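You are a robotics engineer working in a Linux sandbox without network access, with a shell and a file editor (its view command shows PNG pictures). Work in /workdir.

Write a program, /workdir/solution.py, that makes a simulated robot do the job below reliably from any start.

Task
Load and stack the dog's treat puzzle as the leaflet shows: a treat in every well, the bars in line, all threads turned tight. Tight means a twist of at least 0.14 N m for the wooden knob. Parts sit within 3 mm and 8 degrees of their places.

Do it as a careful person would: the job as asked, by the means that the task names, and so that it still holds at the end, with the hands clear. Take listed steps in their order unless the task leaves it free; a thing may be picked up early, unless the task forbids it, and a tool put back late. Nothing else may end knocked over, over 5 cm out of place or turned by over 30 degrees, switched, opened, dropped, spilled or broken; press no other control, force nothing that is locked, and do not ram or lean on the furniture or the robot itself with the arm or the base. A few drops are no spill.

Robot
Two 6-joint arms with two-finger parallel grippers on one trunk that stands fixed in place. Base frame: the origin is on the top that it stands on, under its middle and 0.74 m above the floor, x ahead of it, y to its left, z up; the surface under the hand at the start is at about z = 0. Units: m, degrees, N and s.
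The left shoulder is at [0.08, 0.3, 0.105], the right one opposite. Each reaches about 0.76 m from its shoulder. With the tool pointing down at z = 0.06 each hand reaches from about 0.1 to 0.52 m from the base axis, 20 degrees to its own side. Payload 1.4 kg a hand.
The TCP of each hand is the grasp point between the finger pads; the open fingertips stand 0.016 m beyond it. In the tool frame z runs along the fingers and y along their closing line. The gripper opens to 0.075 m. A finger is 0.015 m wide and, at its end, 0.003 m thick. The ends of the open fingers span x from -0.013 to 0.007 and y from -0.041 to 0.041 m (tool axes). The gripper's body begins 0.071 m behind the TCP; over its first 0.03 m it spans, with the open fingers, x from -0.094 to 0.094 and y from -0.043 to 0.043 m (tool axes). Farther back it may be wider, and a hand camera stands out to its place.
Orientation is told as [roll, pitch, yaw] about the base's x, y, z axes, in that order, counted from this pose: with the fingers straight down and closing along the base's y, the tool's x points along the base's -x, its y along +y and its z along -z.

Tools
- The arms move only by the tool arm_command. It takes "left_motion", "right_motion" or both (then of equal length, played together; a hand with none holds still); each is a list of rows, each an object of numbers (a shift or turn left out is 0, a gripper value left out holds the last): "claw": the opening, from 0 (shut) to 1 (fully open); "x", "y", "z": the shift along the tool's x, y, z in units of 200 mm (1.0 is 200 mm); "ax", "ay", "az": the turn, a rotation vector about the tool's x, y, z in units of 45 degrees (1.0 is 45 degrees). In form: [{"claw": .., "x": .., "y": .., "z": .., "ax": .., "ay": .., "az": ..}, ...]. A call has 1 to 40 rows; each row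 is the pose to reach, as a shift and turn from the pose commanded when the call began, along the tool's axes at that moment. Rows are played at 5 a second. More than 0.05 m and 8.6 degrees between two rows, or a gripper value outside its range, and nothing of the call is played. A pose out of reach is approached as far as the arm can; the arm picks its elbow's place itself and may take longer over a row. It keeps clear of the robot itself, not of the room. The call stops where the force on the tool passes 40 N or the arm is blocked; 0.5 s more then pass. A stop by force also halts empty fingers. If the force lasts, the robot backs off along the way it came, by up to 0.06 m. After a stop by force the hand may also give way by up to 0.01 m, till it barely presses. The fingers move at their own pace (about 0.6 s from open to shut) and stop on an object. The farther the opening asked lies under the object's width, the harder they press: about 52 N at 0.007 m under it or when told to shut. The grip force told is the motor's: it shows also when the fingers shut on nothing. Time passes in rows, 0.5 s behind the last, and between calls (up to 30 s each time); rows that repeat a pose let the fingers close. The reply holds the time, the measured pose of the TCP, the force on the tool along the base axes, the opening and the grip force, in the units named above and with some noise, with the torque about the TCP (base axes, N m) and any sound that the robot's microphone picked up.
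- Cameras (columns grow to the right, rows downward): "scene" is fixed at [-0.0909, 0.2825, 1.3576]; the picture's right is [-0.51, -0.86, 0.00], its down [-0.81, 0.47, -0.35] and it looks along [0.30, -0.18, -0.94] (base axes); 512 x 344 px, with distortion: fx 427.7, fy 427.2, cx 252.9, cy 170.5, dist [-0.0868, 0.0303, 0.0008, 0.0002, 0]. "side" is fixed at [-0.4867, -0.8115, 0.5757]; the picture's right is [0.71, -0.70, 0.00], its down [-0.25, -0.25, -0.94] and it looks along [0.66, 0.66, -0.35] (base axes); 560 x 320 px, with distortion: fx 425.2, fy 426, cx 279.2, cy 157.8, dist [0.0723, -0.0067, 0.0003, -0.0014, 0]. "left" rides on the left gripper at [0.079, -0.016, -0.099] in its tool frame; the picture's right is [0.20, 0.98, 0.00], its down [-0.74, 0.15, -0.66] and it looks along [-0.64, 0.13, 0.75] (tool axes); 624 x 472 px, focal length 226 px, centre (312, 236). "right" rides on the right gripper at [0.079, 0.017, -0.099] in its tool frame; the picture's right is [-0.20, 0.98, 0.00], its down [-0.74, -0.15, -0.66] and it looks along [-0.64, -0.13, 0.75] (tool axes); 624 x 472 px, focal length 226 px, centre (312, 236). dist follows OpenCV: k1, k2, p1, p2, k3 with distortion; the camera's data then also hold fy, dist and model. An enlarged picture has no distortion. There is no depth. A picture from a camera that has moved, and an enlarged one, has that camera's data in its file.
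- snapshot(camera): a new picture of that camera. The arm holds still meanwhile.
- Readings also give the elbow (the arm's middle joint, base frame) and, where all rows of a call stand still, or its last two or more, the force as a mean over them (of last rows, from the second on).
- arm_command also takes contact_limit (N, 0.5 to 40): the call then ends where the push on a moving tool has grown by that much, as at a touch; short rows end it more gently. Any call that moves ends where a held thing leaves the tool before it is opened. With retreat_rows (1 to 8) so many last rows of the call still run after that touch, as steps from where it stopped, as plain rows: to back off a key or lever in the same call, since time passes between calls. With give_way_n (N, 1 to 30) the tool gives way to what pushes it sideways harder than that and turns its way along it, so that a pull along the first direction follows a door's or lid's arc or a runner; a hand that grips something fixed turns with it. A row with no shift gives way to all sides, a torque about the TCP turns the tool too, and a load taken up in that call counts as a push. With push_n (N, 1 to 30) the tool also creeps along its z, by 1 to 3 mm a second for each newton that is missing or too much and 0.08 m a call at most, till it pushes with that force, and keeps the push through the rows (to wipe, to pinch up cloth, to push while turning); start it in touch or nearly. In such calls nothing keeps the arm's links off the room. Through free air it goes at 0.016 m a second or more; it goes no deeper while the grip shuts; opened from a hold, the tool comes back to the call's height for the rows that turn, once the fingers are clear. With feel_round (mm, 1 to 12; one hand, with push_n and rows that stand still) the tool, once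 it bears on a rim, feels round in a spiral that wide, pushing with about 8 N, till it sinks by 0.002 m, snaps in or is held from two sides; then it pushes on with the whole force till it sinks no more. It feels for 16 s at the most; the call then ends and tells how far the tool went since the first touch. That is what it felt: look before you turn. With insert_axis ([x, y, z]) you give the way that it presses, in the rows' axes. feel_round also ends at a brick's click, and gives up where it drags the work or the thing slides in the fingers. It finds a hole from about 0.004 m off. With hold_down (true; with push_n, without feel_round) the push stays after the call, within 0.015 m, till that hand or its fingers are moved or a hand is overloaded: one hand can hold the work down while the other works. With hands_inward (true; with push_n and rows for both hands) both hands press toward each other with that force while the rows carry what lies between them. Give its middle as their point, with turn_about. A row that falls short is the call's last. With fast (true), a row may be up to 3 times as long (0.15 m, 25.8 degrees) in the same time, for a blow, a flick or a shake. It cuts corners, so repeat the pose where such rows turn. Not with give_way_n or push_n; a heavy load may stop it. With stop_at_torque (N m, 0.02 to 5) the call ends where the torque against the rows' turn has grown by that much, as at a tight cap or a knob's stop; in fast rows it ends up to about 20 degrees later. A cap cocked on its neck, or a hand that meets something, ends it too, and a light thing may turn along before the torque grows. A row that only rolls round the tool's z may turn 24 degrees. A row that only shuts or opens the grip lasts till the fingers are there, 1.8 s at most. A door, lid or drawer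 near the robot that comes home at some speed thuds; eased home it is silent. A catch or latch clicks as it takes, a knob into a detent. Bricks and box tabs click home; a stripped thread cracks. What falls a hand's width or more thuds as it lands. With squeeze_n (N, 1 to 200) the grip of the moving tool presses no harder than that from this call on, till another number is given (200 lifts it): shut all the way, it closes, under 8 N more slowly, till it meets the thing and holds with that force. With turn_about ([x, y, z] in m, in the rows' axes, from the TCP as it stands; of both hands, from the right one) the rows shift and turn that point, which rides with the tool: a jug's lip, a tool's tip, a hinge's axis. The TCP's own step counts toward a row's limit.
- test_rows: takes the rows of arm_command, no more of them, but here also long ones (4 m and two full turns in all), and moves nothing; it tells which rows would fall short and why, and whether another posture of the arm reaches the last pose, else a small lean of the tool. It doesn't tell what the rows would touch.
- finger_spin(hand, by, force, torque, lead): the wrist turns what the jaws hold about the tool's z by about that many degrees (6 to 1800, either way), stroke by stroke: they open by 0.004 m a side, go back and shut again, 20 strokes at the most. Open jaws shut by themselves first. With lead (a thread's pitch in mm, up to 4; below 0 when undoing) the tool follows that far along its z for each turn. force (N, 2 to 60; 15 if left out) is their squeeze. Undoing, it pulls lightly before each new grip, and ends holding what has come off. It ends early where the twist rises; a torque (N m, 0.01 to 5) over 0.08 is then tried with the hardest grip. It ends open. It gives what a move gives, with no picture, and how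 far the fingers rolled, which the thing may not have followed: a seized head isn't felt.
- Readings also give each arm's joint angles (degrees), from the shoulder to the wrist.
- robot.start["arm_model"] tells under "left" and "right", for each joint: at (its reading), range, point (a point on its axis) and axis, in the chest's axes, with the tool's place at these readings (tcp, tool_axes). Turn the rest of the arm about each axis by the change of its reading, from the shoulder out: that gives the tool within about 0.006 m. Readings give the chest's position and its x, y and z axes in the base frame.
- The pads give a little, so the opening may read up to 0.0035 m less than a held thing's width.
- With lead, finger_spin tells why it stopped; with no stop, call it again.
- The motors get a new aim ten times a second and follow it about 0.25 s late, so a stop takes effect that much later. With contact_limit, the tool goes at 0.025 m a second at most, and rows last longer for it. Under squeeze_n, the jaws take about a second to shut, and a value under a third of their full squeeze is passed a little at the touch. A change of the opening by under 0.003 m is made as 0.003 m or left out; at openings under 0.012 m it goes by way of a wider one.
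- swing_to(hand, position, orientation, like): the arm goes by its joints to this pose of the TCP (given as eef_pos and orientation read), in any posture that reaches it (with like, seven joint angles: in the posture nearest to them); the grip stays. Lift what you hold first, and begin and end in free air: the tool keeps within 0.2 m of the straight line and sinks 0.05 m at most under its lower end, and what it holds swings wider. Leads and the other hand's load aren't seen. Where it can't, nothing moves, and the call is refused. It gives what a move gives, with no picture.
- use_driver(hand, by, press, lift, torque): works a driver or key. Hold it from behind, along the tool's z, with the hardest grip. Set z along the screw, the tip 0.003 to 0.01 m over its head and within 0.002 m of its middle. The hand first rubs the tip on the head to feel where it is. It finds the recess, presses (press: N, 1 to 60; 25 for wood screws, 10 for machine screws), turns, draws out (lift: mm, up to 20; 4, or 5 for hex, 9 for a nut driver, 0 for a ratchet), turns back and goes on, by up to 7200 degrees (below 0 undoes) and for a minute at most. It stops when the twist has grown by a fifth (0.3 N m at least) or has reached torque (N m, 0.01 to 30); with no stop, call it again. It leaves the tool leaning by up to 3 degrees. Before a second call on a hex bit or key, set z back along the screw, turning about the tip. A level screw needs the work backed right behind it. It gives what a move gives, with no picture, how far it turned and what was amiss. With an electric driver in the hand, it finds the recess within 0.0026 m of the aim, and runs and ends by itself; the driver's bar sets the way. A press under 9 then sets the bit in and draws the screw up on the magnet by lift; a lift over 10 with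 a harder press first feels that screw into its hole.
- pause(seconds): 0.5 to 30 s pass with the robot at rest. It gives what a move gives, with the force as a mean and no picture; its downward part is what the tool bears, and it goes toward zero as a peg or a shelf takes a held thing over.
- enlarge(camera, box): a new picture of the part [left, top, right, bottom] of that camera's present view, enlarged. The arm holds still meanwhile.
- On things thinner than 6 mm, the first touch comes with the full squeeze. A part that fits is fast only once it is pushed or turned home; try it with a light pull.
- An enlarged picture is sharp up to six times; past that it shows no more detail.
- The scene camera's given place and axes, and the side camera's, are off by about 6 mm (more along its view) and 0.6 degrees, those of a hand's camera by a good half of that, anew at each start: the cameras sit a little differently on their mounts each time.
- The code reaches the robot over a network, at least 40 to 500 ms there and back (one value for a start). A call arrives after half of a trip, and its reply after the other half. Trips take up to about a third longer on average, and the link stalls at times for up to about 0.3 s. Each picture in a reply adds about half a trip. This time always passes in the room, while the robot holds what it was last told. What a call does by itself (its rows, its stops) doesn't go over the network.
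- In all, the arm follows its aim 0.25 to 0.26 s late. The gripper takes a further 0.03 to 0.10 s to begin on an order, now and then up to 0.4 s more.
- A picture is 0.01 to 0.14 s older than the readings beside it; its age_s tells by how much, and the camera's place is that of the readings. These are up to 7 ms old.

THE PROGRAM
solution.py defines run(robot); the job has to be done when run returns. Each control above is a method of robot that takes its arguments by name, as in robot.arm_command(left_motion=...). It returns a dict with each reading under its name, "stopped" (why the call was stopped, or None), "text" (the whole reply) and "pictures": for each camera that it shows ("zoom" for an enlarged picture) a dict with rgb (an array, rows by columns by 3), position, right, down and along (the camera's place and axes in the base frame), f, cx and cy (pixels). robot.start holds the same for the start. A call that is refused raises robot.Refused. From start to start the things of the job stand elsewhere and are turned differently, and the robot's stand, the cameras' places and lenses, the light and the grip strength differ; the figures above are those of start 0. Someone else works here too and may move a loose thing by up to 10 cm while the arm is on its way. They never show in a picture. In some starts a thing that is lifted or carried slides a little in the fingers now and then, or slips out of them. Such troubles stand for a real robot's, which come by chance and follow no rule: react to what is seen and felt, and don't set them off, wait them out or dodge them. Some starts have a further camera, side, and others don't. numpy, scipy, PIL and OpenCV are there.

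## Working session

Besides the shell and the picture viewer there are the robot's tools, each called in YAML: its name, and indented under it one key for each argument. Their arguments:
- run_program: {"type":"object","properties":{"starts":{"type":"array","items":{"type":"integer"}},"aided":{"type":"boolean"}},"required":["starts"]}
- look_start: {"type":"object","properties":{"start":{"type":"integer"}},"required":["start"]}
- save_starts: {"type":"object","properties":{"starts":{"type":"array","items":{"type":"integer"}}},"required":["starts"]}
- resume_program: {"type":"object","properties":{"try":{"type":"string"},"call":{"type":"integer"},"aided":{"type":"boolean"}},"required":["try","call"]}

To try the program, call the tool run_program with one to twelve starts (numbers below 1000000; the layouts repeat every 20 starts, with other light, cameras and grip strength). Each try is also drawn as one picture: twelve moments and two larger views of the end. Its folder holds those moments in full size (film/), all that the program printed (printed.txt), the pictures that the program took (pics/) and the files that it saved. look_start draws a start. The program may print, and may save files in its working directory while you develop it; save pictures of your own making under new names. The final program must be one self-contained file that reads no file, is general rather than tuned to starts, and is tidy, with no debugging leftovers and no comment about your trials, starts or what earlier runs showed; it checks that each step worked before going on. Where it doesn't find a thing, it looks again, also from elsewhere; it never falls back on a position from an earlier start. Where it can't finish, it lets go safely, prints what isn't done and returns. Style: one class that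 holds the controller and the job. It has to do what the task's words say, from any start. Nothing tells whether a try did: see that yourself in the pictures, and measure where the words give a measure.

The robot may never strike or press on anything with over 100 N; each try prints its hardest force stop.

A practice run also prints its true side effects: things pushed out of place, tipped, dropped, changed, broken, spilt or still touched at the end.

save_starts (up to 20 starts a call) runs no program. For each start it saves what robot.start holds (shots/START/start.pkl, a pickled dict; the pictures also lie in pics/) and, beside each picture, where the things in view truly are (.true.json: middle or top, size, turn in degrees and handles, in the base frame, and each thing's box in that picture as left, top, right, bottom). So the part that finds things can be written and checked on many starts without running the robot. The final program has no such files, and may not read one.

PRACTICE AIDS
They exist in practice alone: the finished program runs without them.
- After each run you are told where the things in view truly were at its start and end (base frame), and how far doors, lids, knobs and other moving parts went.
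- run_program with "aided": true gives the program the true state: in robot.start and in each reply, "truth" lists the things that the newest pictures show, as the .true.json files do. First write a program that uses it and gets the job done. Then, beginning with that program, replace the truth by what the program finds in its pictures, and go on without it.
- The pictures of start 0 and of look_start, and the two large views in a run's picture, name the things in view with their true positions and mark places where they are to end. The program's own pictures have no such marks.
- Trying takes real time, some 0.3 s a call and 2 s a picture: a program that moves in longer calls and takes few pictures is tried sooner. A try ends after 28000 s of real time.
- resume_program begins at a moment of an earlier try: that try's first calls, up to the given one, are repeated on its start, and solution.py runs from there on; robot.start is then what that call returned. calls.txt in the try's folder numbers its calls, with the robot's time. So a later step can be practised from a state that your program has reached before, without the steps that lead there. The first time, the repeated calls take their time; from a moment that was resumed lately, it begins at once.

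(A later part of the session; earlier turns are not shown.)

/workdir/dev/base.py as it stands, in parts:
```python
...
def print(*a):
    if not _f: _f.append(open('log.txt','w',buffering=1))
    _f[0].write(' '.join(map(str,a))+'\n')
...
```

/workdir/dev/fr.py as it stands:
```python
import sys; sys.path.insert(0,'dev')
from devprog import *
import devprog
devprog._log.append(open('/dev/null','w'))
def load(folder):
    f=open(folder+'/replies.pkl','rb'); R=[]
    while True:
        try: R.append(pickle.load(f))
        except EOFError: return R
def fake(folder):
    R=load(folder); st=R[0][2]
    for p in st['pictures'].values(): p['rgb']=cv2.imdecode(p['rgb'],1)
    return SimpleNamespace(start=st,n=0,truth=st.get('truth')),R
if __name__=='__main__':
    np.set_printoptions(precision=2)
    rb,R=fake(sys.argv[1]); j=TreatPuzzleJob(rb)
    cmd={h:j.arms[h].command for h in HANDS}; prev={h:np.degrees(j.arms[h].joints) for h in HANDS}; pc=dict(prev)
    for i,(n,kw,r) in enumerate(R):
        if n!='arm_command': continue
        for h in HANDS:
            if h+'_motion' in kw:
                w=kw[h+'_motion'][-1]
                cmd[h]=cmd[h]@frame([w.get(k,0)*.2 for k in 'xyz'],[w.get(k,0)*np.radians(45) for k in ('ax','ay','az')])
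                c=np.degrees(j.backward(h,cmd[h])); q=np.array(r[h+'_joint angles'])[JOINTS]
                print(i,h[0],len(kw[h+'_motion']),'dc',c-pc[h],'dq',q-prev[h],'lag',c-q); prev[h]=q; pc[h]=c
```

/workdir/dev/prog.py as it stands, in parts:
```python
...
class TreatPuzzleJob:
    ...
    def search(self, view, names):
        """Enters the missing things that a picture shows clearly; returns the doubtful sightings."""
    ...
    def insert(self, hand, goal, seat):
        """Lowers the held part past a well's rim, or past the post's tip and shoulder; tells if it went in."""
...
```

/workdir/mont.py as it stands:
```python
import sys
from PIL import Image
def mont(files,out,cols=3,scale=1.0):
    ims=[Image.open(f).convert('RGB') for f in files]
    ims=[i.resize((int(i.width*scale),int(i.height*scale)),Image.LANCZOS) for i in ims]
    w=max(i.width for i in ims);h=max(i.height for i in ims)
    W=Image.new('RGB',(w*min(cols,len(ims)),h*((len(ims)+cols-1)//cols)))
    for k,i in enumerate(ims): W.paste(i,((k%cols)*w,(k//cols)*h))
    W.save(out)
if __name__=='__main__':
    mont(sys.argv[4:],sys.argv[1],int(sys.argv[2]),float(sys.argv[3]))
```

run_program:
  starts: [21,26,48,29,30,32,16,17,58,39]
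  aided: true

```text
start 21: the program ran to its end; ended at 768 s after 315 calls; force stops 0; side effects: none; picture: runs/024_start21/film.png
truly, at the start (base frame, m): treat puzzle base middle [0.302, -0.051, 0.049], turned -12.0 degrees; beige dog treat middle [0.418, -0.221, 0.011], turned -57.0 degrees; beige dog treat middle [0.367, -0.266, 0.011], turned 132.0 degrees; blue treat bar middle [0.38, 0.28, 0.015], turned -90.0 degrees; brown dog treat middle [0.391, -0.397, 0.007], turned 67.0 degrees; brown dog treat middle [0.356, -0.345, 0.011], turned 169.0 degrees; yellow treat bar middle [0.465, 0.28, 0.015], turned -90.0 degrees; green dog treat middle [0.311, -0.197, 0.011], turned 142.0 degrees; green dog treat middle [0.318, -0.394, 0.007], turned 3.0 degrees; red cover bar middle [0.295, 0.28, 0.011], turned -90.0 degrees; wooden knob middle [0.452, -0.275, 0.02], turned 90.0 degrees; puzzle parts tray middle [0.38, 0.28, 0.007], turned -90.0 degrees; dog treat tray middle [0.37, -0.275, 0.007], turned -90.0 degrees; leaflet middle [0.635, 0.04, 0.133], turned -92.0 degrees
truly, at the end (base frame, m): treat puzzle base middle [0.302, -0.051, 0.049], turned -13.0 degrees; beige dog treat middle [0.368, -0.066, 0.018], turned -12.0 degrees; beige dog treat middle [0.235, -0.036, 0.018], turned 167.0 degrees; blue treat bar middle [0.302, -0.052, 0.039], turned -13.0 degrees; brown dog treat middle [0.368, -0.067, 0.04], turned -13.0 degrees; brown dog treat middle [0.235, -0.037, 0.04], turned 168.0 degrees; yellow treat bar middle [0.302, -0.052, 0.061], turned -13.0 degrees; green dog treat middle [0.367, -0.067, 0.062], turned 167.0 degrees; green dog treat middle [0.235, -0.038, 0.062], turned -12.0 degrees; red cover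 bar middle [0.302, -0.052, 0.079], turned -13.0 degrees; wooden knob middle [0.302, -0.051, 0.103], turned 113.0 degrees; puzzle parts tray middle [0.38, 0.28, 0.007], turned -90.0 degrees
Setback: the right arm was stopped (stopped in row 6 (right hand): the held thing left the tool; the commanded pose is now the measured one)
The puzzle is loaded and tight.

start 26: the program ran to its end; ended at 930 s after 321 calls; force stops 0; side effects: none; picture: runs/024_start26/film.png
truly, at the start (base frame, m): treat puzzle base middle [0.336, 0.035, 0.049], turned -28.0 degrees; beige dog treat middle [0.415, -0.277, 0.011], turned 44.0 degrees; beige dog treat middle [0.397, -0.339, 0.007], turned -8.0 degrees; blue treat bar middle [0.38, 0.33, 0.015], turned -90.0 degrees; brown dog treat middle [0.296, -0.175, 0.011], turned -86.0 degrees; brown dog treat middle [0.331, -0.245, 0.011], turned -164.0 degrees; yellow treat bar middle [0.465, 0.33, 0.015], turned -90.0 degrees; green dog treat middle [0.35, -0.146, 0.011], turned 108.0 degrees; green dog treat middle [0.303, -0.309, 0.011], turned -178.0 degrees; red cover bar middle [0.295, 0.33, 0.011], turned -90.0 degrees; wooden knob middle [0.452, -0.225, 0.02], turned 90.0 degrees; puzzle parts tray middle [0.38, 0.33, 0.007], turned -90.0 degrees; dog treat tray middle [0.37, -0.225, 0.007], turned -90.0 degrees; leaflet middle [0.63, -0.041, 0.133], turned -90.0 degrees; perch ring middle [0.33, 0.47, -0.186], turned 90.0 degrees; perch tray middle [0.3, 0.47, -0.188], turned -90.0 degrees
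truly, at the end (base frame, m): treat puzzle base middle [0.336, 0.035, 0.049], turned -28.0 degrees; blue treat bar middle [0.336, 0.034, 0.039], turned 153.0 degrees; yellow treat bar middle [0.337, 0.034, 0.061], turned 152.0 degrees; red cover bar middle [0.336, 0.036, 0.079], turned 152.0 degrees; wooden knob middle [0.336, 0.035, 0.103], turned 125.0 degrees; puzzle parts tray middle [0.38, 0.33, 0.007], turned -90.0 degrees; dog treat tray middle [0.37, -0.225, 0.007], turned -90.0 degrees
Setback: the left arm was stopped on its way (stopped in row 8 (left hand): the held thing left the tool; the commanded pose is now the measured one)
The puzzle is loaded and tight.

start 48: the program ran to its end; ended at 857 s after 334 calls; force stops 0; side effects: none; picture: runs/024_start48/film.png
truly, at the start (base frame, m): treat puzzle base middle [0.227, 0.084, 0.049], turned -1.0 degrees; beige dog treat middle [0.343, -0.171, 0.011], turned -122.0 degrees; beige dog treat middle [0.305, -0.343, 0.007], turned 146.0 degrees; blue treat bar middle [0.28, 0.33, 0.015], turned -90.0 degrees; brown dog treat middle [0.3, -0.241, 0.011], turned 88.0 degrees; brown dog treat middle [0.245, -0.248, 0.011], turned 16.0 degrees; yellow treat bar middle [0.365, 0.33, 0.015], turned -90.0 degrees; green dog treat middle [0.248, -0.179, 0.011], turned -95.0 degrees; green dog treat middle [0.194, -0.245, 0.011], turned -60.0 degrees; red cover bar middle [0.195, 0.33, 0.011], turned -90.0 degrees; wooden knob middle [0.352, -0.225, 0.02], turned 90.0 degrees; puzzle parts tray middle [0.28, 0.33, 0.007], turned -90.0 degrees; dog treat tray middle [0.27, -0.225, 0.007], turned -90.0 degrees; leaflet middle [0.541, 0.034, 0.133], turned -90.0 degrees
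truly, at the end (base frame, m): treat puzzle base middle [0.226, 0.084, 0.049], turned -1.0 degrees; beige dog treat middle [0.159, 0.086, 0.018], turned 179.0 degrees; beige dog treat middle [0.293, 0.083, 0.018], turned 179.0 degrees; blue treat bar middle [0.226, 0.085, 0.039], turned 179.0 degrees; brown dog treat middle [0.292, 0.084, 0.04], turned -1.0 degrees; brown dog treat middle [0.157, 0.087, 0.04], turned -1.0 degrees; yellow treat bar middle [0.226, 0.084, 0.061], turned 178.0 degrees; green dog treat middle [0.293, 0.082, 0.062], turned 178.0 degrees; green dog treat middle [0.158, 0.085, 0.062], turned 0.0 degrees; red cover bar middle [0.226, 0.085, 0.079], turned 178.0 degrees; wooden knob middle [0.226, 0.084, 0.103], turned 126.0 degrees; puzzle parts tray middle [0.28, 0.33, 0.007], turned -90.0 degrees; dog treat tray middle [0.27, -0.225, 0.007], turned -90.0 degrees
The puzzle is loaded and tight.

start 29: the program ran to its end; ended at 933 s after 374 calls; force stops 0; side effects: none; picture: runs/024_start29/film.png
truly, at the start (base frame, m): treat puzzle base middle [0.249, 0.122, 0.049], turned -165.0 degrees; beige dog treat middle [0.3, -0.121, 0.011], turned -77.0 degrees; beige dog treat middle [0.196, -0.221, 0.011], turned -95.0 degrees; blue treat bar middle [0.28, 0.38, 0.015], turned -90.0 degrees; brown dog treat middle [0.208, -0.17, 0.011], turned 85.0 degrees; brown dog treat middle [0.275, -0.2, 0.011], turned -128.0 degrees; yellow treat bar middle [0.365, 0.38, 0.015], turned -90.0 degrees; green dog treat middle [0.252, -0.055, 0.007], turned 89.0 degrees; green dog treat middle [0.275, -0.293, 0.007], turned 161.0 degrees; red cover bar middle [0.195, 0.38, 0.011], turned -90.0 degrees; wooden knob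 middle [0.352, -0.175, 0.02], turned 90.0 degrees; puzzle parts tray middle [0.28, 0.38, 0.007], turned -90.0 degrees; dog treat tray middle [0.27, -0.175, 0.007], turned -90.0 degrees; leaflet middle [0.531, 0.096, 0.133], turned -91.0 degrees
truly, at the end (base frame, m): treat puzzle base middle [0.249, 0.122, 0.049], turned -165.0 degrees; beige dog treat middle [0.314, 0.139, 0.018], turned 15.0 degrees; beige dog treat middle [0.184, 0.105, 0.018], turned -165.0 degrees; blue treat bar middle [0.249, 0.121, 0.039], turned -165.0 degrees; brown dog treat middle [0.314, 0.139, 0.04], turned -165.0 degrees; brown dog treat middle [0.183, 0.104, 0.04], turned -164.0 degrees; yellow treat bar middle [0.248, 0.121, 0.061], turned -165.0 degrees; green dog treat middle [0.313, 0.139, 0.062], turned -166.0 degrees; green dog treat middle [0.183, 0.104, 0.062], turned -164.0 degrees; red cover bar middle [0.248, 0.122, 0.079], turned -165.0 degrees; wooden knob middle [0.249, 0.122, 0.103], turned 126.0 degrees; puzzle parts tray middle [0.28, 0.38, 0.007], turned -90.0 degrees; dog treat tray middle [0.27, -0.175, 0.007], turned -90.0 degrees
Setback: not found: 
Setback: the brown treat 2 isn't where it should be
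The puzzle is loaded and tight.

start 30: the program ran to its end; ended at 1110 s after 413 calls; force stops 0; side effects: none; picture: runs/024_start30/film.png
truly, at the start (base frame, m): treat puzzle base middle [0.358, 0.088, 0.049], turned -91.0 degrees; beige dog treat middle [0.262, -0.061, 0.007], turned 18.0 degrees; beige dog treat middle [0.234, -0.186, 0.011], turned 163.0 degrees; blue treat bar middle [0.33, 0.38, 0.015], turned -90.0 degrees; brown dog treat middle [0.251, -0.144, 0.011], turned 12.0 degrees; brown dog treat middle [0.383, -0.297, 0.007], turned 98.0 degrees; yellow treat bar middle [0.415, 0.38, 0.015], turned -90.0 degrees; green dog treat middle [0.306, -0.197, 0.011], turned 179.0 degrees; green dog treat middle [0.344, -0.126, 0.011], turned 30.0 degrees; red cover bar middle [0.245, 0.38, 0.011], turned -90.0 degrees; wooden knob middle [0.402, -0.175, 0.02], turned 90.0 degrees; puzzle parts tray middle [0.33, 0.38, 0.007], turned -90.0 degrees; dog treat tray middle [0.32, -0.175, 0.007], turned -90.0 degrees; leaflet middle [0.586, 0.101, 0.133], turned -88.0 degrees
truly, at the end (base frame, m): treat puzzle base middle [0.358, 0.088, 0.049], turned -91.0 degrees; beige dog treat middle [0.356, 0.019, 0.018], turned 90.0 degrees; beige dog treat middle [0.358, 0.156, 0.018], turned 89.0 degrees; blue treat bar middle [0.357, 0.088, 0.039], turned 89.0 degrees; brown dog treat middle [0.355, 0.02, 0.04], turned 90.0 degrees; yellow treat bar middle [0.357, 0.088, 0.061], turned 89.0 degrees; green dog treat middle [0.357, 0.155, 0.062], turned 91.0 degrees; green dog treat middle [0.357, 0.022, 0.062], turned 90.0 degrees; red cover bar middle [0.358, 0.087, 0.079], turned 89.0 degrees; wooden knob middle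 [0.358, 0.088, 0.103], turned 122.0 degrees; puzzle parts tray middle [0.33, 0.38, 0.007], turned -90.0 degrees
Setback: not found: 
Setback: the left arm was stopped (stopped in row 6 (left hand): the held thing left the tool; the commanded pose is now the measured one)
Setback: the left arm was stopped on its way (stopped in row 8 (left hand): the held thing left the tool; the commanded pose is now the measured one)
The puzzle is loaded and tight.

start 32: the program ran to its end; ended at 815 s after 313 calls; force stops 0; side effects: none; picture: runs/024_start32/film.png
truly, at the start (base frame, m): treat puzzle base middle [0.299, -0.03, 0.049], turned 29.0 degrees; beige dog treat middle [0.406, -0.252, 0.011], turned -71.0 degrees; beige dog treat middle [0.305, -0.373, 0.011], turned -4.0 degrees; blue treat bar middle [0.38, 0.23, 0.015], turned -90.0 degrees; brown dog treat middle [0.318, -0.321, 0.011], turned 31.0 degrees; brown dog treat middle [0.297, -0.264, 0.011], turned -168.0 degrees; yellow treat bar middle [0.465, 0.23, 0.015], turned -90.0 degrees; green dog treat middle [0.337, -0.441, 0.007], turned 33.0 degrees; green dog treat middle [0.391, -0.38, 0.011], turned -178.0 degrees; red cover bar middle [0.295, 0.23, 0.011], turned -90.0 degrees; wooden knob middle [0.464, -0.3, 0.02], turned 96.0 degrees; dog treat tray middle [0.382, -0.309, 0.007], turned -84.0 degrees; puzzle parts tray middle [0.38, 0.23, 0.007], turned -90.0 degrees; leaflet middle [0.639, -0.051, 0.133], turned -91.0 degrees
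truly, at the end (base frame, m): treat puzzle base middle [0.299, -0.03, 0.049], turned 29.0 degrees; beige dog treat middle [0.239, -0.063, 0.018], turned 29.0 degrees; beige dog treat middle [0.36, 0.003, 0.018], turned 29.0 degrees; blue treat bar middle [0.298, -0.03, 0.039], turned 28.0 degrees; brown dog treat middle [0.357, 0.003, 0.04], turned 29.0 degrees; brown dog treat middle [0.241, -0.062, 0.04], turned -149.0 degrees; yellow treat bar middle [0.299, -0.03, 0.061], turned 29.0 degrees; green dog treat middle [0.359, 0.004, 0.062], turned 29.0 degrees; green dog treat middle [0.24, -0.062, 0.062], turned -151.0 degrees; red cover bar middle [0.299, -0.029, 0.079], turned -152.0 degrees; wooden knob middle [0.299, -0.03, 0.103], turned 146.0 degrees; puzzle parts tray middle [0.38, 0.23, 0.007], turned -90.0 degrees; dog treat tray middle [0.382, -0.309, 0.007], turned -84.0 degrees
Setback: the beige treat 2 isn't where it should be
The puzzle is loaded and tight.

start 16: the program ran to its end; ended at 231 s after 128 calls; force stops 0; side effects: none; picture: runs/024_start16/film.png
truly, at the start (base frame, m): treat puzzle base middle [0.27, 0.055, 0.049], turned 21.0 degrees; beige dog treat middle [0.291, -0.211, 0.011], turned 164.0 degrees; beige dog treat middle [0.276, -0.299, 0.011], turned -93.0 degrees; blue treat bar middle [0.28, 0.33, 0.015], turned -90.0 degrees; brown dog treat middle [0.193, -0.158, 0.011], turned 87.0 degrees; brown dog treat middle [0.271, -0.107, 0.007], turned 122.0 degrees; yellow treat bar middle [0.365, 0.33, 0.015], turned -90.0 degrees; green dog treat middle [0.248, -0.179, 0.011], turned -95.0 degrees; green dog treat middle [0.335, -0.347, 0.007], turned -68.0 degrees; red cover bar middle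 [0.195, 0.33, 0.011], turned -90.0 degrees; wooden knob middle [0.352, -0.225, 0.02], turned 90.0 degrees; puzzle parts tray middle [0.28, 0.33, 0.007], turned -90.0 degrees; dog treat tray middle [0.27, -0.225, 0.007], turned -90.0 degrees; leaflet middle [0.533, 0.043, 0.133], turned -90.0 degrees
truly, at the end (base frame, m): treat puzzle base middle [0.27, 0.055, 0.049], turned 21.0 degrees; beige dog treat middle [0.291, -0.211, 0.011], turned 164.0 degrees; beige dog treat middle [0.276, -0.299, 0.011], turned -93.0 degrees; blue treat bar middle [0.28, 0.33, 0.015], turned -90.0 degrees; brown dog treat middle [0.193, -0.158, 0.011], turned 87.0 degrees; brown dog treat middle [0.271, -0.107, 0.007], turned 122.0 degrees; yellow treat bar middle [0.365, 0.33, 0.015], turned -90.0 degrees; green dog treat middle [0.248, -0.179, 0.011], turned -95.0 degrees; green dog treat middle [0.335, -0.347, 0.007], turned -68.0 degrees; red cover bar middle [0.195, 0.33, 0.011], turned -90.0 degrees; wooden knob middle [0.352, -0.225, 0.02], turned 90.0 degrees; puzzle parts tray middle [0.28, 0.33, 0.007], turned -90.0 degrees; dog treat tray middle [0.27, -0.225, 0.007], turned -90.0 degrees
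Setback: not found: 
Setback: not found: 
Setback: not found: 
Setback: not found: 
Setback: not found: 
Setback: not found: 
Not done: placing a beige treat, placing a beige treat, placing a blue bar, placing a brown treat, placing a brown treat, placing a yellow bar, placing a green treat, placing a green treat, placing a red bar, placing a knob, tightening.

start 17: the program ran to its end; ended at 586 s after 292 calls; force stops 0; side effects: none; picture: runs/024_start17/film.png
truly, at the start (base frame, m): treat puzzle base middle [0.28, -0.028, 0.049], turned 167.0 degrees; beige dog treat middle [0.245, -0.223, 0.011], turned 86.0 degrees; beige dog treat middle [0.309, -0.271, 0.011], turned 137.0 degrees; blue treat bar middle [0.33, 0.28, 0.015], turned -90.0 degrees; brown dog treat middle [0.36, -0.319, 0.011], turned -129.0 degrees; brown dog treat middle [0.242, -0.392, 0.007], turned 21.0 degrees; yellow treat bar middle [0.415, 0.28, 0.015], turned -90.0 degrees; green dog treat middle [0.248, -0.305, 0.011], turned 173.0 degrees; green dog treat middle [0.308, -0.321, 0.011], turned 35.0 degrees; red cover bar middle [0.245, 0.28, 0.011], turned -90.0 degrees; wooden knob middle [0.406, -0.259, 0.02], turned 94.0 degrees; puzzle parts tray middle [0.33, 0.28, 0.007], turned -90.0 degrees; dog treat tray middle [0.325, -0.265, 0.007], turned -86.0 degrees; leaflet middle [0.584, 0.093, 0.133], turned -88.0 degrees
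truly, at the end (base frame, m): treat puzzle base middle [0.28, -0.028, 0.049], turned 167.0 degrees; beige dog treat middle [0.347, -0.043, 0.018], turned -12.0 degrees; beige dog treat middle [0.213, -0.013, 0.018], turned 167.0 degrees; blue treat bar middle [0.28, -0.027, 0.039], turned -13.0 degrees; brown dog treat middle [0.213, -0.012, 0.04], turned 167.0 degrees; brown dog treat middle [0.346, -0.042, 0.04], turned -13.0 degrees; yellow treat bar middle [0.28, -0.028, 0.061], turned -13.0 degrees; green dog treat middle [0.346, -0.043, 0.062], turned 167.0 degrees; green dog treat middle [0.214, -0.011, 0.062], turned -13.0 degrees; red cover bar middle [0.279, -0.027, 0.079], turned -13.0 degrees; wooden knob middle [0.275, -0.027, 0.109], turned 119.0 degrees; dog treat tray middle [0.325, -0.265, 0.007], turned -86.0 degrees; puzzle parts tray middle [0.33, 0.28, 0.007], turned -90.0 degrees
Setback: the knob isn't in its place
Setback: the knob has shifted in the fingers
Setback: the knob isn't where it should be
Setback: the knob isn't where it should be
Setback: the knob isn't where it should be
Setback: the knob isn't where it should be
Not done: placing a knob, tightening.

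start 58: the program ran to its end; ended at 1051 s after 411 calls; force stops 0; side effects: none; picture: runs/024_start58/film.png
truly, at the start (base frame, m): treat puzzle base middle [0.314, 0.055, 0.049], turned 174.0 degrees; beige dog treat middle [0.398, -0.13, 0.011], turned -75.0 degrees; beige dog treat middle [0.298, -0.233, 0.011], turned -93.0 degrees; blue treat bar middle [0.38, 0.33, 0.015], turned -90.0 degrees; brown dog treat middle [0.337, -0.19, 0.011], turned -176.0 degrees; brown dog treat middle [0.388, -0.188, 0.011], turned -4.0 degrees; yellow treat bar middle [0.465, 0.33, 0.015], turned -90.0 degrees; green dog treat middle [0.346, -0.14, 0.011], turned -93.0 degrees; green dog treat middle [0.434, -0.248, 0.011], turned 166.0 degrees; red cover bar middle [0.295, 0.33, 0.011], turned -90.0 degrees; wooden knob middle [0.452, -0.182, 0.02], turned 92.0 degrees; puzzle parts tray middle [0.38, 0.33, 0.007], turned -90.0 degrees; dog treat tray middle [0.37, -0.185, 0.007], turned -88.0 degrees; leaflet middle [0.629, 0.062, 0.133], turned -90.0 degrees
truly, at the end (base frame, m): treat puzzle base middle [0.313, 0.055, 0.049], turned 174.0 degrees; beige dog treat middle [0.379, 0.048, 0.018], turned 174.0 degrees; beige dog treat middle [0.245, 0.062, 0.018], turned 174.0 degrees; blue treat bar middle [0.313, 0.055, 0.039], turned 174.0 degrees; brown dog treat middle [0.38, 0.049, 0.04], turned 174.0 degrees; brown dog treat middle [0.247, 0.061, 0.04], turned -3.0 degrees; yellow treat bar middle [0.314, 0.055, 0.061], turned 174.0 degrees; green dog treat middle [0.245, 0.062, 0.062], turned 175.0 degrees; green dog treat middle [0.381, 0.048, 0.062], turned 174.0 degrees; red cover bar middle [0.313, 0.056, 0.079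], turned 174.0 degrees; wooden knob middle [0.313, 0.055, 0.103], turned 118.0 degrees; puzzle parts tray middle [0.38, 0.33, 0.007], turned -90.0 degrees
The puzzle is loaded and tight.

start 39: the program ran to its end; ended at 963 s after 409 calls; force stops 0; side effects: none; picture: runs/024_start39/film.png
truly, at the start (base frame, m): treat puzzle base middle [0.318, -0.024, 0.049], turned 7.0 degrees; beige dog treat middle [0.374, -0.395, 0.007], turned -77.0 degrees; beige dog treat middle [0.275, -0.298, 0.011], turned 3.0 degrees; blue treat bar middle [0.38, 0.28, 0.015], turned -90.0 degrees; brown dog treat middle [0.333, -0.235, 0.011], turned -119.0 degrees; brown dog treat middle [0.35, -0.289, 0.011], turned -82.0 degrees; yellow treat bar middle [0.465, 0.28, 0.015], turned -90.0 degrees; green dog treat middle [0.442, -0.2, 0.011], turned 69.0 degrees; green dog treat middle [0.289, -0.156, 0.007], turned -18.0 degrees; red cover bar middle [0.295, 0.28, 0.011], turned -90.0 degrees; wooden knob middle [0.452, -0.275, 0.02], turned 90.0 degrees; puzzle parts tray middle [0.38, 0.28, 0.007], turned -90.0 degrees; dog treat tray middle [0.37, -0.275, 0.007], turned -90.0 degrees; leaflet middle [0.63, -0.01, 0.133], turned -90.0 degrees; cooling tray middle [0.595, -0.43, -0.188], turned -90.0 degrees
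truly, at the end (base frame, m): treat puzzle base middle [0.318, -0.024, 0.049], turned 7.0 degrees; beige dog treat middle [0.385, -0.015, 0.018], turned 7.0 degrees; beige dog treat middle [0.251, -0.032, 0.018], turned 7.0 degrees; blue treat bar middle [0.319, -0.024, 0.039], turned 7.0 degrees; brown dog treat middle [0.251, -0.032, 0.04], turned -172.0 degrees; brown dog treat middle [0.385, -0.015, 0.04], turned 7.0 degrees; yellow treat bar middle [0.319, -0.023, 0.061], turned 7.0 degrees; green dog treat middle [0.251, -0.031, 0.062], turned 7.0 degrees; green dog treat middle [0.384, -0.015, 0.062], turned 7.0 degrees; red cover bar middle [0.319, -0.024, 0.079], turned 7.0 degrees; wooden knob middle [0.318, -0.024, 0.103], turned 133.0 degrees; puzzle parts tray middle [0.38, 0.28, 0.007], turned -90.0 degrees; dog treat tray middle [0.37, -0.275, 0.007], turned -90.0 degrees
Setback: the blue bar doesn't go down into its place
Setback: the yellow bar doesn't go down into its place
The puzzle is loaded and tight.
```

```bash
cd /workdir; W=110 ./L 024_16 "enter.*(bar|base|tray)|see . l|see .. l" 1 12; ./L 024_29 "enter.*(red bar)"; ./L 024_30 "enter.*(bar|base|tray)" | cut -c1-50; W=130 ./L 024_17 "knob|TROUBLE" 3 24
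```

```text
 enter treat tray scene 1.05 [278. -196. 0.] [0. 0.]vs truth [8. 29. 0.] yaw -90.0 tilt 0
 enter parts tray scene 1.01 [291.7 348.1 0. ] [0. -0.]vs truth [11.7 18.1 0. ] yaw 90.0 tilt 0
 enter base scene 1.10 [283.1 73.5 0. ] [0. 22.]vs truth [13.1 18.5 0.5] yaw 1.0 tilt 0
 enter blue bar scene 1.25 [286. 347.9 4. ] [0. 90.]vs truth [6. 17.9 0. ] yaw 0.0 tilt 0
 enter yellow bar scene 1.22 [370.3 343.2 4. ] [0. 90.]vs truth [5.3 13.2 0. ] yaw -0.0 tilt 0
 enter red bar scene 0.58 [198.9 338.1 4. ] [0. 90.]vs truth [3.9 8.1 0. ] yaw 0.0 tilt 0
 see 23 l red bar 110 q=0.98 [198.5 332.9 4. ] [0. 89.2] moved [-4.6 -10.1 -0.7] vs truth [3.5 2.9 0. ] yaw -0
 enter red bar scene 0.59 [196.9 330.1 4. ] [0. 90.]vs truth [1.9 0.1 0. ] yaw 0.0 tilt 0
 see 46 l red bar 108 q=1.00 [196.5 330.9 3.9] [0. 89.6] moved [-0.7 0.8 -0.3] vs truth [1.5 0.9 -0.1] yaw -0.
 enter red bar scene 0.58 [196.9 332.1 4. ] [0. 90.]vs truth [1.9 2.1 0. ] yaw 0.0 tilt 0
 see 66 l red bar 108 q=0.99 [196.1 331.2 3.9] [0. 89.6] moved [-1.2 -1.3 -0.3] vs truth [1.1 1.2 -0.1] yaw -0
 enter red bar scene 0.56 [198.9 332.1 4. ] [0. 94.]vs truth [3.9 2.1 0. ] yaw 4.0 tilt 0
 enter red bar left 0.81 [196.6 395. 4. ] [0. 92.]vs truth [1.6 15. 0. ] yaw 2.0 tilt 0
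 enter treat tray scene 1.14 [332. -186. 0.] [0. 0
 enter parts tray scene 1.04 [331.8 366.7 0. ] [0.
 enter base scene 1.16 [360.9 77.6 0. ] [0. 90.]vs
 enter blue bar scene 1.22 [330.9 371.9 4. ] [0. 9
 enter yellow bar scene 1.23 [416.6 375.4 4. ] [0.
 enter red bar left 1.03 [247.7 375.3 4. ] [0. 90.
 enter red bar left 1.09 [243.7 379.3 4. ] [0. 90.
 enter red bar scene 1.26 [297.1 360.3 4. ] [0. 86
 plan knob 1.10 right ease 1.00 turn 0/-0.003 tilt 0 op 0.055 0.2s
> pick knob @ 211 t 428.9
 plan knob 1.10 right ease 1.00 turn 0/-0.003 tilt 0 op 0.055 0.2s
> approach knob @ 211 t 428.9
 see 214 r knob 71 q=0.81 [405.4 -259.8 3.9] [0. 24.8] moved [-0.7 -1.1 -0.5] vs truth [-0.6 -0.8 -0.1] yaw -69.2 tilt 0
> take knob @ 214 t 441.4
 see 221 r knob 46 q=0.98 [250.8 -1.6 106.5] [1.5 47.3] moved [0.4 0.4 -1.2] vs truth [-0.9 0.7 -1.5] yaw -69.7 tilt 0
> inspect right knob @ 226 t 463.9
 see 228 r knob 72 q=0.54 [272. -28.7 93.8] [0.2 47.2] moved [-6.4 -0.8 -0.2] vs truth [-3. -1.7 0.8] yaw -71.8 tilt 21
= TROUBLE the knob isn't in its place @ 228 ['fill', 'true_up', 'true_up', 'inspect']
 plan knob 1.07 right ease 0.98 turn 0/-0.003 tilt 10 op 0.055 0.3s
> pick knob @ 233 t 472.1
 plan knob 1.07 right ease 0.98 turn 0/-0.003 tilt 10 op 0.055 0.2s
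> approach knob @ 233 t 472.1
 see 235 r knob 71 q=0.53 [269.8 -28.3 93.7] [0.3 47.5] moved [-0.3 0.9 0.1] vs truth [-5.2 -1.4 0.7] yaw -71.5 tilt 21
> take knob @ 235 t 480.2
 see 242 r knob 60 q=0.52 [249.1 -1. 108.9] [1.5 47.6] moved [1.1 0.9 1. ] vs truth [-3.5 -0.9 -0.1] yaw -71.4 tilt 21
 see 243 r knob 57 q=0.49 [250.6 0.7 108.2] [5.7 47.5] moved [2.6 2.6 0.3] vs truth [-3. -0.8 -0.9] yaw -71.5 tilt 21
= TROUBLE the knob has shifted in the fingers @ 243 ['fill', 'bring', 'place', 'sight_in']
 plan knob 1.05 right ease 0.96 turn 0/-0.003 tilt 20 op 0.055 0.2s
> pick knob @ 254 t 508.1
 plan knob 1.05 right ease 0.96 turn 0/-0.003 tilt 20 op 0.055 0.2s
```

```bash
cd /workdir && ./L 024_39 "^= |> place" 1 12
```

```text
> place right @ 28 t 66.4
= seated beige treat 1 [1.4 -0. 1. ] @ 40
> place right @ 46 t 98.3
= seated beige treat 2 [0.3 0. 0. ] @ 59
> place left @ 66 t 140.5
= TROUBLE the blue bar doesn't go down into its place @ 113 ['fill', 'bring', 'place']
> place left @ 131 t 244.2
= seated blue bar [0.9 0.1 0.2] @ 148
> place right @ 155 t 298.4
= seated brown treat 1 [1. 0.1 0.8] @ 167
> place right @ 173 t 331.8
= seated brown treat 2 [1.5 -0. 1.3] @ 185
```

```bash
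cd /workdir && W=125 ./A 024_17 220 226 | grep -v "^>"; W=125 ./A 024_39 67 82 | grep -v "^>"; ls runs/024_start30/pics | head -5; python3 mont.py view/m.png 3 0.6 runs/024_start17/fits/221.jpg runs/024_start17/fits/222.jpg runs/024_start17/fits/228.jpg runs/024_start39/fits/068.jpg $(ls runs/024_start30/pics/*zoom*.png | head -1) $(ls runs/024_start16/pics/*zoom*.png | head -1)
```

```text
 mv 220 r 20 [249.9 -3. 131.4] err [0. 0.5 -1.1] [-0.1 0.2 -0.1] F [2.8, 3.2, 0.7] op 0.0348
 see 221 r knob 46 q=0.98 [250.8 -1.6 106.5] [1.5 47.3] moved [0.4 0.4 -1.2] vs truth [-0.9 0.7 -1.5] yaw -69.7 tilt 0
 see 222 r base 111 q=0.78 [278.4 -28. -0.1] [0.1 167.5] moved [0.4 -0.3 -0. ] vs truth [-1.6 0. 0.4] yaw 0.5 tilt 0
 see 222 r red bar 91 q=0.70 [278. -27.5 71.9] [0.4 167.4] moved [-0.2 0.1 0.3] vs truth [-1. -0.5 -0.1] yaw 0.4 tilt 0
 mv 223 r 6 [277. -29.5 128.5] err [-0.6 -0.5 -0.4] [-0.4 -0.1 0.2] F [1.9, 4.0, 1.9] op 0.0348
 mv 224 r 6 T [277. -29.4 115. ] err [-1.3 -0.2 5. ] [0.4 -0.3 0.3] F [3.5, 5.2, 5.4] op 0.0348
 grip 225 r 0.0508 -> 0.0508 0.0
 mv 226 r 4 [276.4 -30.3 137.8] err [-0.7 -0.9 -0.3] [-0. -0.1 -0. ] F [-2.7, -3.3, -1.9] op 0.0508
 mv 67 l 28 [323.9 -79.8 130.2] err [30.5 -44.1 5. ] [-10.4 -7. 0.1] F [-1.4, 2.4, -3.4] op 0.0557
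 see 68 l blue bar 163 q=0.94 [356.5 -127.4 114.9] [12.3 -172.7] moved [0. 0.4 0.5] vs truth [7.1 1.5 2.6] yaw 0.3 tilt 12
 see 69 l base 168 q=0.86 [319.3 -23.5 -0.1] [0. 7.] moved [9.7 -1. 0.2] vs truth [1.3 0.5 0.4] yaw 0.0 tilt 0
 mv 70 l 11 [321. -23.5 125.7] err [-2.9 4.2 -1.6] [1.2 1.2 -0.1] F [2.7, -4.9, -0.1] op 0.0557
 mv 71 l 1 [319.2 -23.8 124.6] err [-3.3 5.2 -1.4] [1.2 0.8 0. ] F [3.2, -4.5, 1.0] op 0.0557
 mv 72 l 1 [319.7 -23.6 123.1] err [-2. 2.7 -0.4] [0.6 0.5 0. ] F [0.6, -0.1, -0.2] op 0.0557
 mv 73 l 1 [319.7 -23.3 125.5] err [-0. -0. 2.7] [-0.1 -0.1 0. ] F [0.8, -1.0, -1.0] op 0.0557
 mv 74 l 1 [319.6 -23.4 125.7] err [-1.5 2. -0.9] [0.5 0.4 0. ] F [1.4, -2.6, 0.9] op 0.0557
 mv 75 l 1 [319.7 -23.6 124.8] err [-0.9 1.8 -0.6] [0.5 0.2 0. ] F [-0.6, 0.0, -0.9] op 0.0557
 mv 76 l 6 T [319.7 -23.6 112. ] err [-1.4 1.9 8.4] [-0.6 -0.3 -0.1] F [2.7, -2.4, 4.6] op 0.0557
 mv 77 l 1 [320.1 -23.8 124.4] err [-0.6 1.8 -1.8] [0.3 0.1 -0. ] F [-2.8, 4.7, -2.9] op 0.0557
 mv 78 l 1 [320.6 -23.3 125.6] err [-0.4 0.5 1.2] [0.1 0.1 -0.1] F [-2.0, 2.6, -3.8] op 0.0557
 mv 79 l 1 [320.5 -23.3 125.5] err [0.3 -0.4 0.1] [-0.1 -0.1 0. ] F [0.5, -1.6, -0.4] op 0.0557
 mv 80 l 1 [320.9 -23.9 124.5] err [-0.4 0. -1.6] [0.1 0.2 0.1] F [-1.6, 3.2, -2.7] op 0.0557
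 mv 81 l 1 [320.3 -23.7 123.6] err [0.1 0.4 0.4] [0.1 -0.1 -0.1] F [-0.1, 1.0, -1.2] op 0.0557
 mv 82 l 5 T [320.1 -23.8 112. ] err [0.5 0.3 8.4] [-0.9 -0.8 -0. ] F [2.6, -3.0, 4.0] op 0.0557
000_left.json
000_left.png
000_right.json
000_right.png
000_scene.json
```

View /workdir/view/m.png

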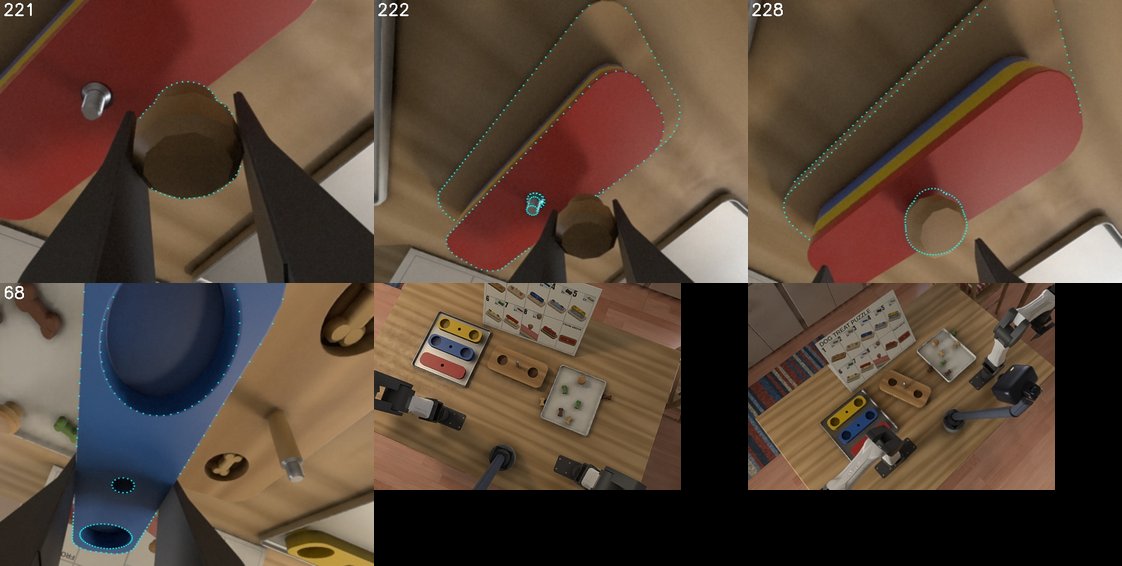

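```bash
cd /workdir && python3 - <<'E'
import sys; sys.path.insert(0,'dev')
from fr import *
rb,R=fake('runs/024_start39')
for i in (66,67,68,69,70):
    n,kw,r=R[i]; print(i,n,r.get('time_s'),r.get('left_joint angles'),r.get('left_eef_pos'),[ (k,v) for k,v in r.items() if not k.startswith(('left_','right_','chest','time','text','pictures','truth'))], [ (k,v) for k,v in r['pictures'].get('zoom',{}).items() if k in('position','age_s')])
E
python3 dev/fr.py runs/024_start39 | grep -E "^(66|67|70|71|72) " | sed 's/  */ /g'; grep -h "  mv" runs/02[34]*/log.txt | python3 -c "
import sys,re,numpy as np
for l in sys.stdin:
    e=np.array(re.search(r'err \[(.*?)\]',l).group(1).split(),float)
    if np.linalg.norm(e)>8 and ' T ' not in l: print(' '.join(l.split())[:100])"
```

```text
66 arm_command 140.5 [6.2, 9.1, 0.0, 110.5, 55.3, 80.1, -82.4] [0.3798, 0.2797, 0.0518] [('stopped', None), ("left joints allow a turn about the tool's z of", [30.0, -210.0])] []
67 arm_command 147.1 [55.5, 53.4, 0.0, 23.0, 81.8, 98.7, 63.2] [0.3479, -0.1433, 0.1443] [('stopped', None), ("left joints allow a turn about the tool's z of", [0.0, -50.0])] []
68 enlarge None None None [('stopped', None), ('1.49 times; it has an f, cx and cy of its own', '')] [('position', array([ 0.2, -0.2,  0.2])), ('age_s', 0.036)]
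69 enlarge None None None [('stopped', None), ('1.88 times; it has an f, cx and cy of its own', '')] [('position', array([ 0.2, -0.2,  0.2])), ('age_s', 0.034)]
70 arm_command 150.9 [50.8, 32.3, 0.0, 61.4, 77.7, 98.2, 58.8] [0.3173, -0.0366, 0.128] [('stopped', None), ("left joints allow a turn about the tool's z of", [180.0, -50.0])] []
66 l 6 dc [-0. -2.59 -5.23 6.59 0. -0.09] dq [ 0.1 -1.7 -3.5 5.4 0.1 0. ] lag [-0.04 -0.81 -0.85 0.53 -0.15 0.01]
67 l 29 dc [ 49.57 44.19 -86.68 31.59 19.02 145.84] dq [ 49.3 44.3 -87.5 26.5 18.6 145.6] lag [ 0.23 -0.92 -0.03 5.63 0.27 0.25]
70 l 12 dc [ -5.11 -21.7 39.19 -9.89 -0.85 -4.81] dq [ -4.7 -21.1 38.4 -4.1 -0.5 -4.4] lag [-0.18 -1.52 0.76 -0.17 -0.08 -0.16]
71 l 2 dc [ 0.93 -0.24 0.51 -0.66 0.13 0.19] dq [ 0.5 -0.7 1.3 -0.7 0.1 0. ] lag [ 0.25 -1.06 -0.03 -0.12 -0.05 0.03]
72 l 2 dc [-0.41 0.7 -0.23 -0.8 0.05 -0. ] dq [-0.2 -0.1 0.1 -0.8 0. 0. ] lag [ 0.04 -0.26 -0.36 -0.12 0. 0.02]
mv 136 r 29 [290.7 117.5 86.2] err [ 7.7 16.1 -0.2] [ 3.5 -2.2 0.3] F [3.5, 5.8, 1.8] op 0.016
mv 233 l 6 [289.1 105. 76.3] err [-0.8 0.4 12.6] [-0.4 -0.5 -0. ] F [2.4, -2.1, 12.9] op 0.0266
mv 40 r 23 [180.7 113.5 64.4] err [ 115.5 -198.3 85.3] [ 0.4 2.5 33.9] F [2.4, -0.6, 0.8] op 0.0
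mv 30 r 21 [267.2 134.9 63.6] err [6.5 8.1 0.5] [ 2.3 -1.2 0. ] F [-1.7, -2.4, -2.0] op 0.0157
mv 51 r 23 [388.1 79.7 62.5] err [21.7 24.4 -5.7] [ 5.3 -4.4 0.2] F [1.7, 2.0, -0.3] op 0.0162
mv 94 r 25 [384.4 75.1 82.5] err [23.9 34.3 1.1] [ 7.7 -5.7 0.2] F [1.6, 0.4, 0.7] op 0.0157
mv 97 r 7 [379.5 62.5 82.5] err [5.6 5.6 1.3] [ 1.1 -1.2 0.1] F [3.6, 3.7, 2.0] op 0.0157
mv 100 r 1 [379.5 62.4 81.7] err [3.2 3.9 7.1] [ 1.1 -1. 0. ] F [2.1, 3.2, 1.3] op 0.0157
mv 197 l 24 [266.1 -85.4 129.4] err [ 16.1 -25.9 0.3] [-5.6 -3.5 -0.3] F [-0.4, 2.7, -2.2] op 0.0556
mv 68 l 29 [ 284.7 -104.6 127.4] err [ 23.5 -43.1 -3. ] [-9.7 -5.6 -0.2] F [0.9, -3.1, 0.9] op 0.055
mv 144 l 30 [ 284.9 -105.6 127.2] err [ 23.2 -41.9 5.1] [-10.4 -5.9 -0.1] F [0.3, 0.0, -0.3] op 0.05
mv 218 l 29 [ 285.7 -105.8 125.4] err [ 23.8 -42.1 1.4] [-10.1 -5.6 0.1] F [-2.5, 4.2, -1.6] op 0.05
mv 183 l 11 [269. 47.2 108.2] err [ 0.7 -41.5 7.1] [0.1 0.6 8.9] F [-0.2, 0.2, -0.2] op 0.0
mv 300 l 19 [415.5 93.8 128.3] err [-83.1 236.9 -17.9] [1.2 0.4 1. ] F [0.5, 0.9, 0.4] op 0.0
mv 342 r 4 [353. 81.1 135.9] err [ 0.3 0.6 -9.2] [-0.5 0.4 -0. ] F [-4.2, -3.8, -1.9] op 0.0508
mv 412 l 24 [ 30.6 523.5 160.9] err [-6. -5.9 -0.7] [-0.2 0.3 0.7] F [1.0, 2.3, 1.1] op 0.075
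mv 98 l 29 [326.8 -81. 129.3] err [ 45.1 -62. 9.6] [-14.4 -10.6 -0.1] F [-0.1, 1.6, -2.6] op 0.0558
mv 158 l 30 [327.9 -81. 127.3] err [ 42.1 -62.4 7.4] [-14.2 -10. -0.1] F [-1.8, 1.8, -1.0] op 0.0558
mv 249 l 5 [344. -94.6 149.8] err [ 8.4 -15.2 2.4] [-3.3 -2.2 -0. ] F [1.1, -0.5, -1.0] op 0.0546
mv 309 l 14 [344.1 -94.7 149.7] err [ 10.1 -13.5 1.4] [-3. -2.1 0. ] F [1.2, -0.3, -0.2] op 0.0549
mv 310 l 6 [304.1 -8.1 160.9] err [-7.3 7. -2.5] [1.2 1.1 0.1] F [2.5, -5.1, 2.4] op 0.0747
mv 312 l 28 [ 59.6 501.9 161.1] err [-3.4 -7.9 0.3] [-1. 0.3 -0.1] F [-0.8, 3.2, 2.9] op 0.0747
mv 67 l 28 [323.9 -79.8 130.2] err [ 30.5 -44.1 5. ] [-10.4 -7. 0.1] F [-1.4, 2.4, -3.4] op 0.0557
mv 84 l 10 [326.1 -80.4 128.9] err [ 35. -53.6 8.1] [-12.5 -8.5 0. ] F [-1.0, 2.0, -2.1] op 0.0557
mv 99 l 9 [327.2 -80.6 128. ] err [ 29.8 -46.9 3.6] [-10.7 -7.3 -0.1] F [-1.5, 2.7, -2.5] op 0.0557
mv 193 l 28 [325.3 -81.6 129.6] err [ 33.9 -52.1 2. ] [-11.7 -7.7 -0.1] F [-3.1, 3.7, -3.0] op 0.055
mv 206 l 9 [326.6 -81.2 128.5] err [ 34.4 -52. 7.2] [-12.2 -8.2 -0.2] F [0.8, -1.5, -1.1] op 0.0557
mv 220 l 9 [327.7 -81.2 128. ] err [ 28.3 -44.6 3.8] [-10.2 -7.1 0.1] F [-1.1, 1.9, -3.0] op 0.0557
mv 314 l 25 [327.2 -82.2 127.5] err [ 31.5 -56.1 6.5] [-12.5 -8.1 -0.1] F [-0.6, 0.3, -0.9] op 0.055
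```

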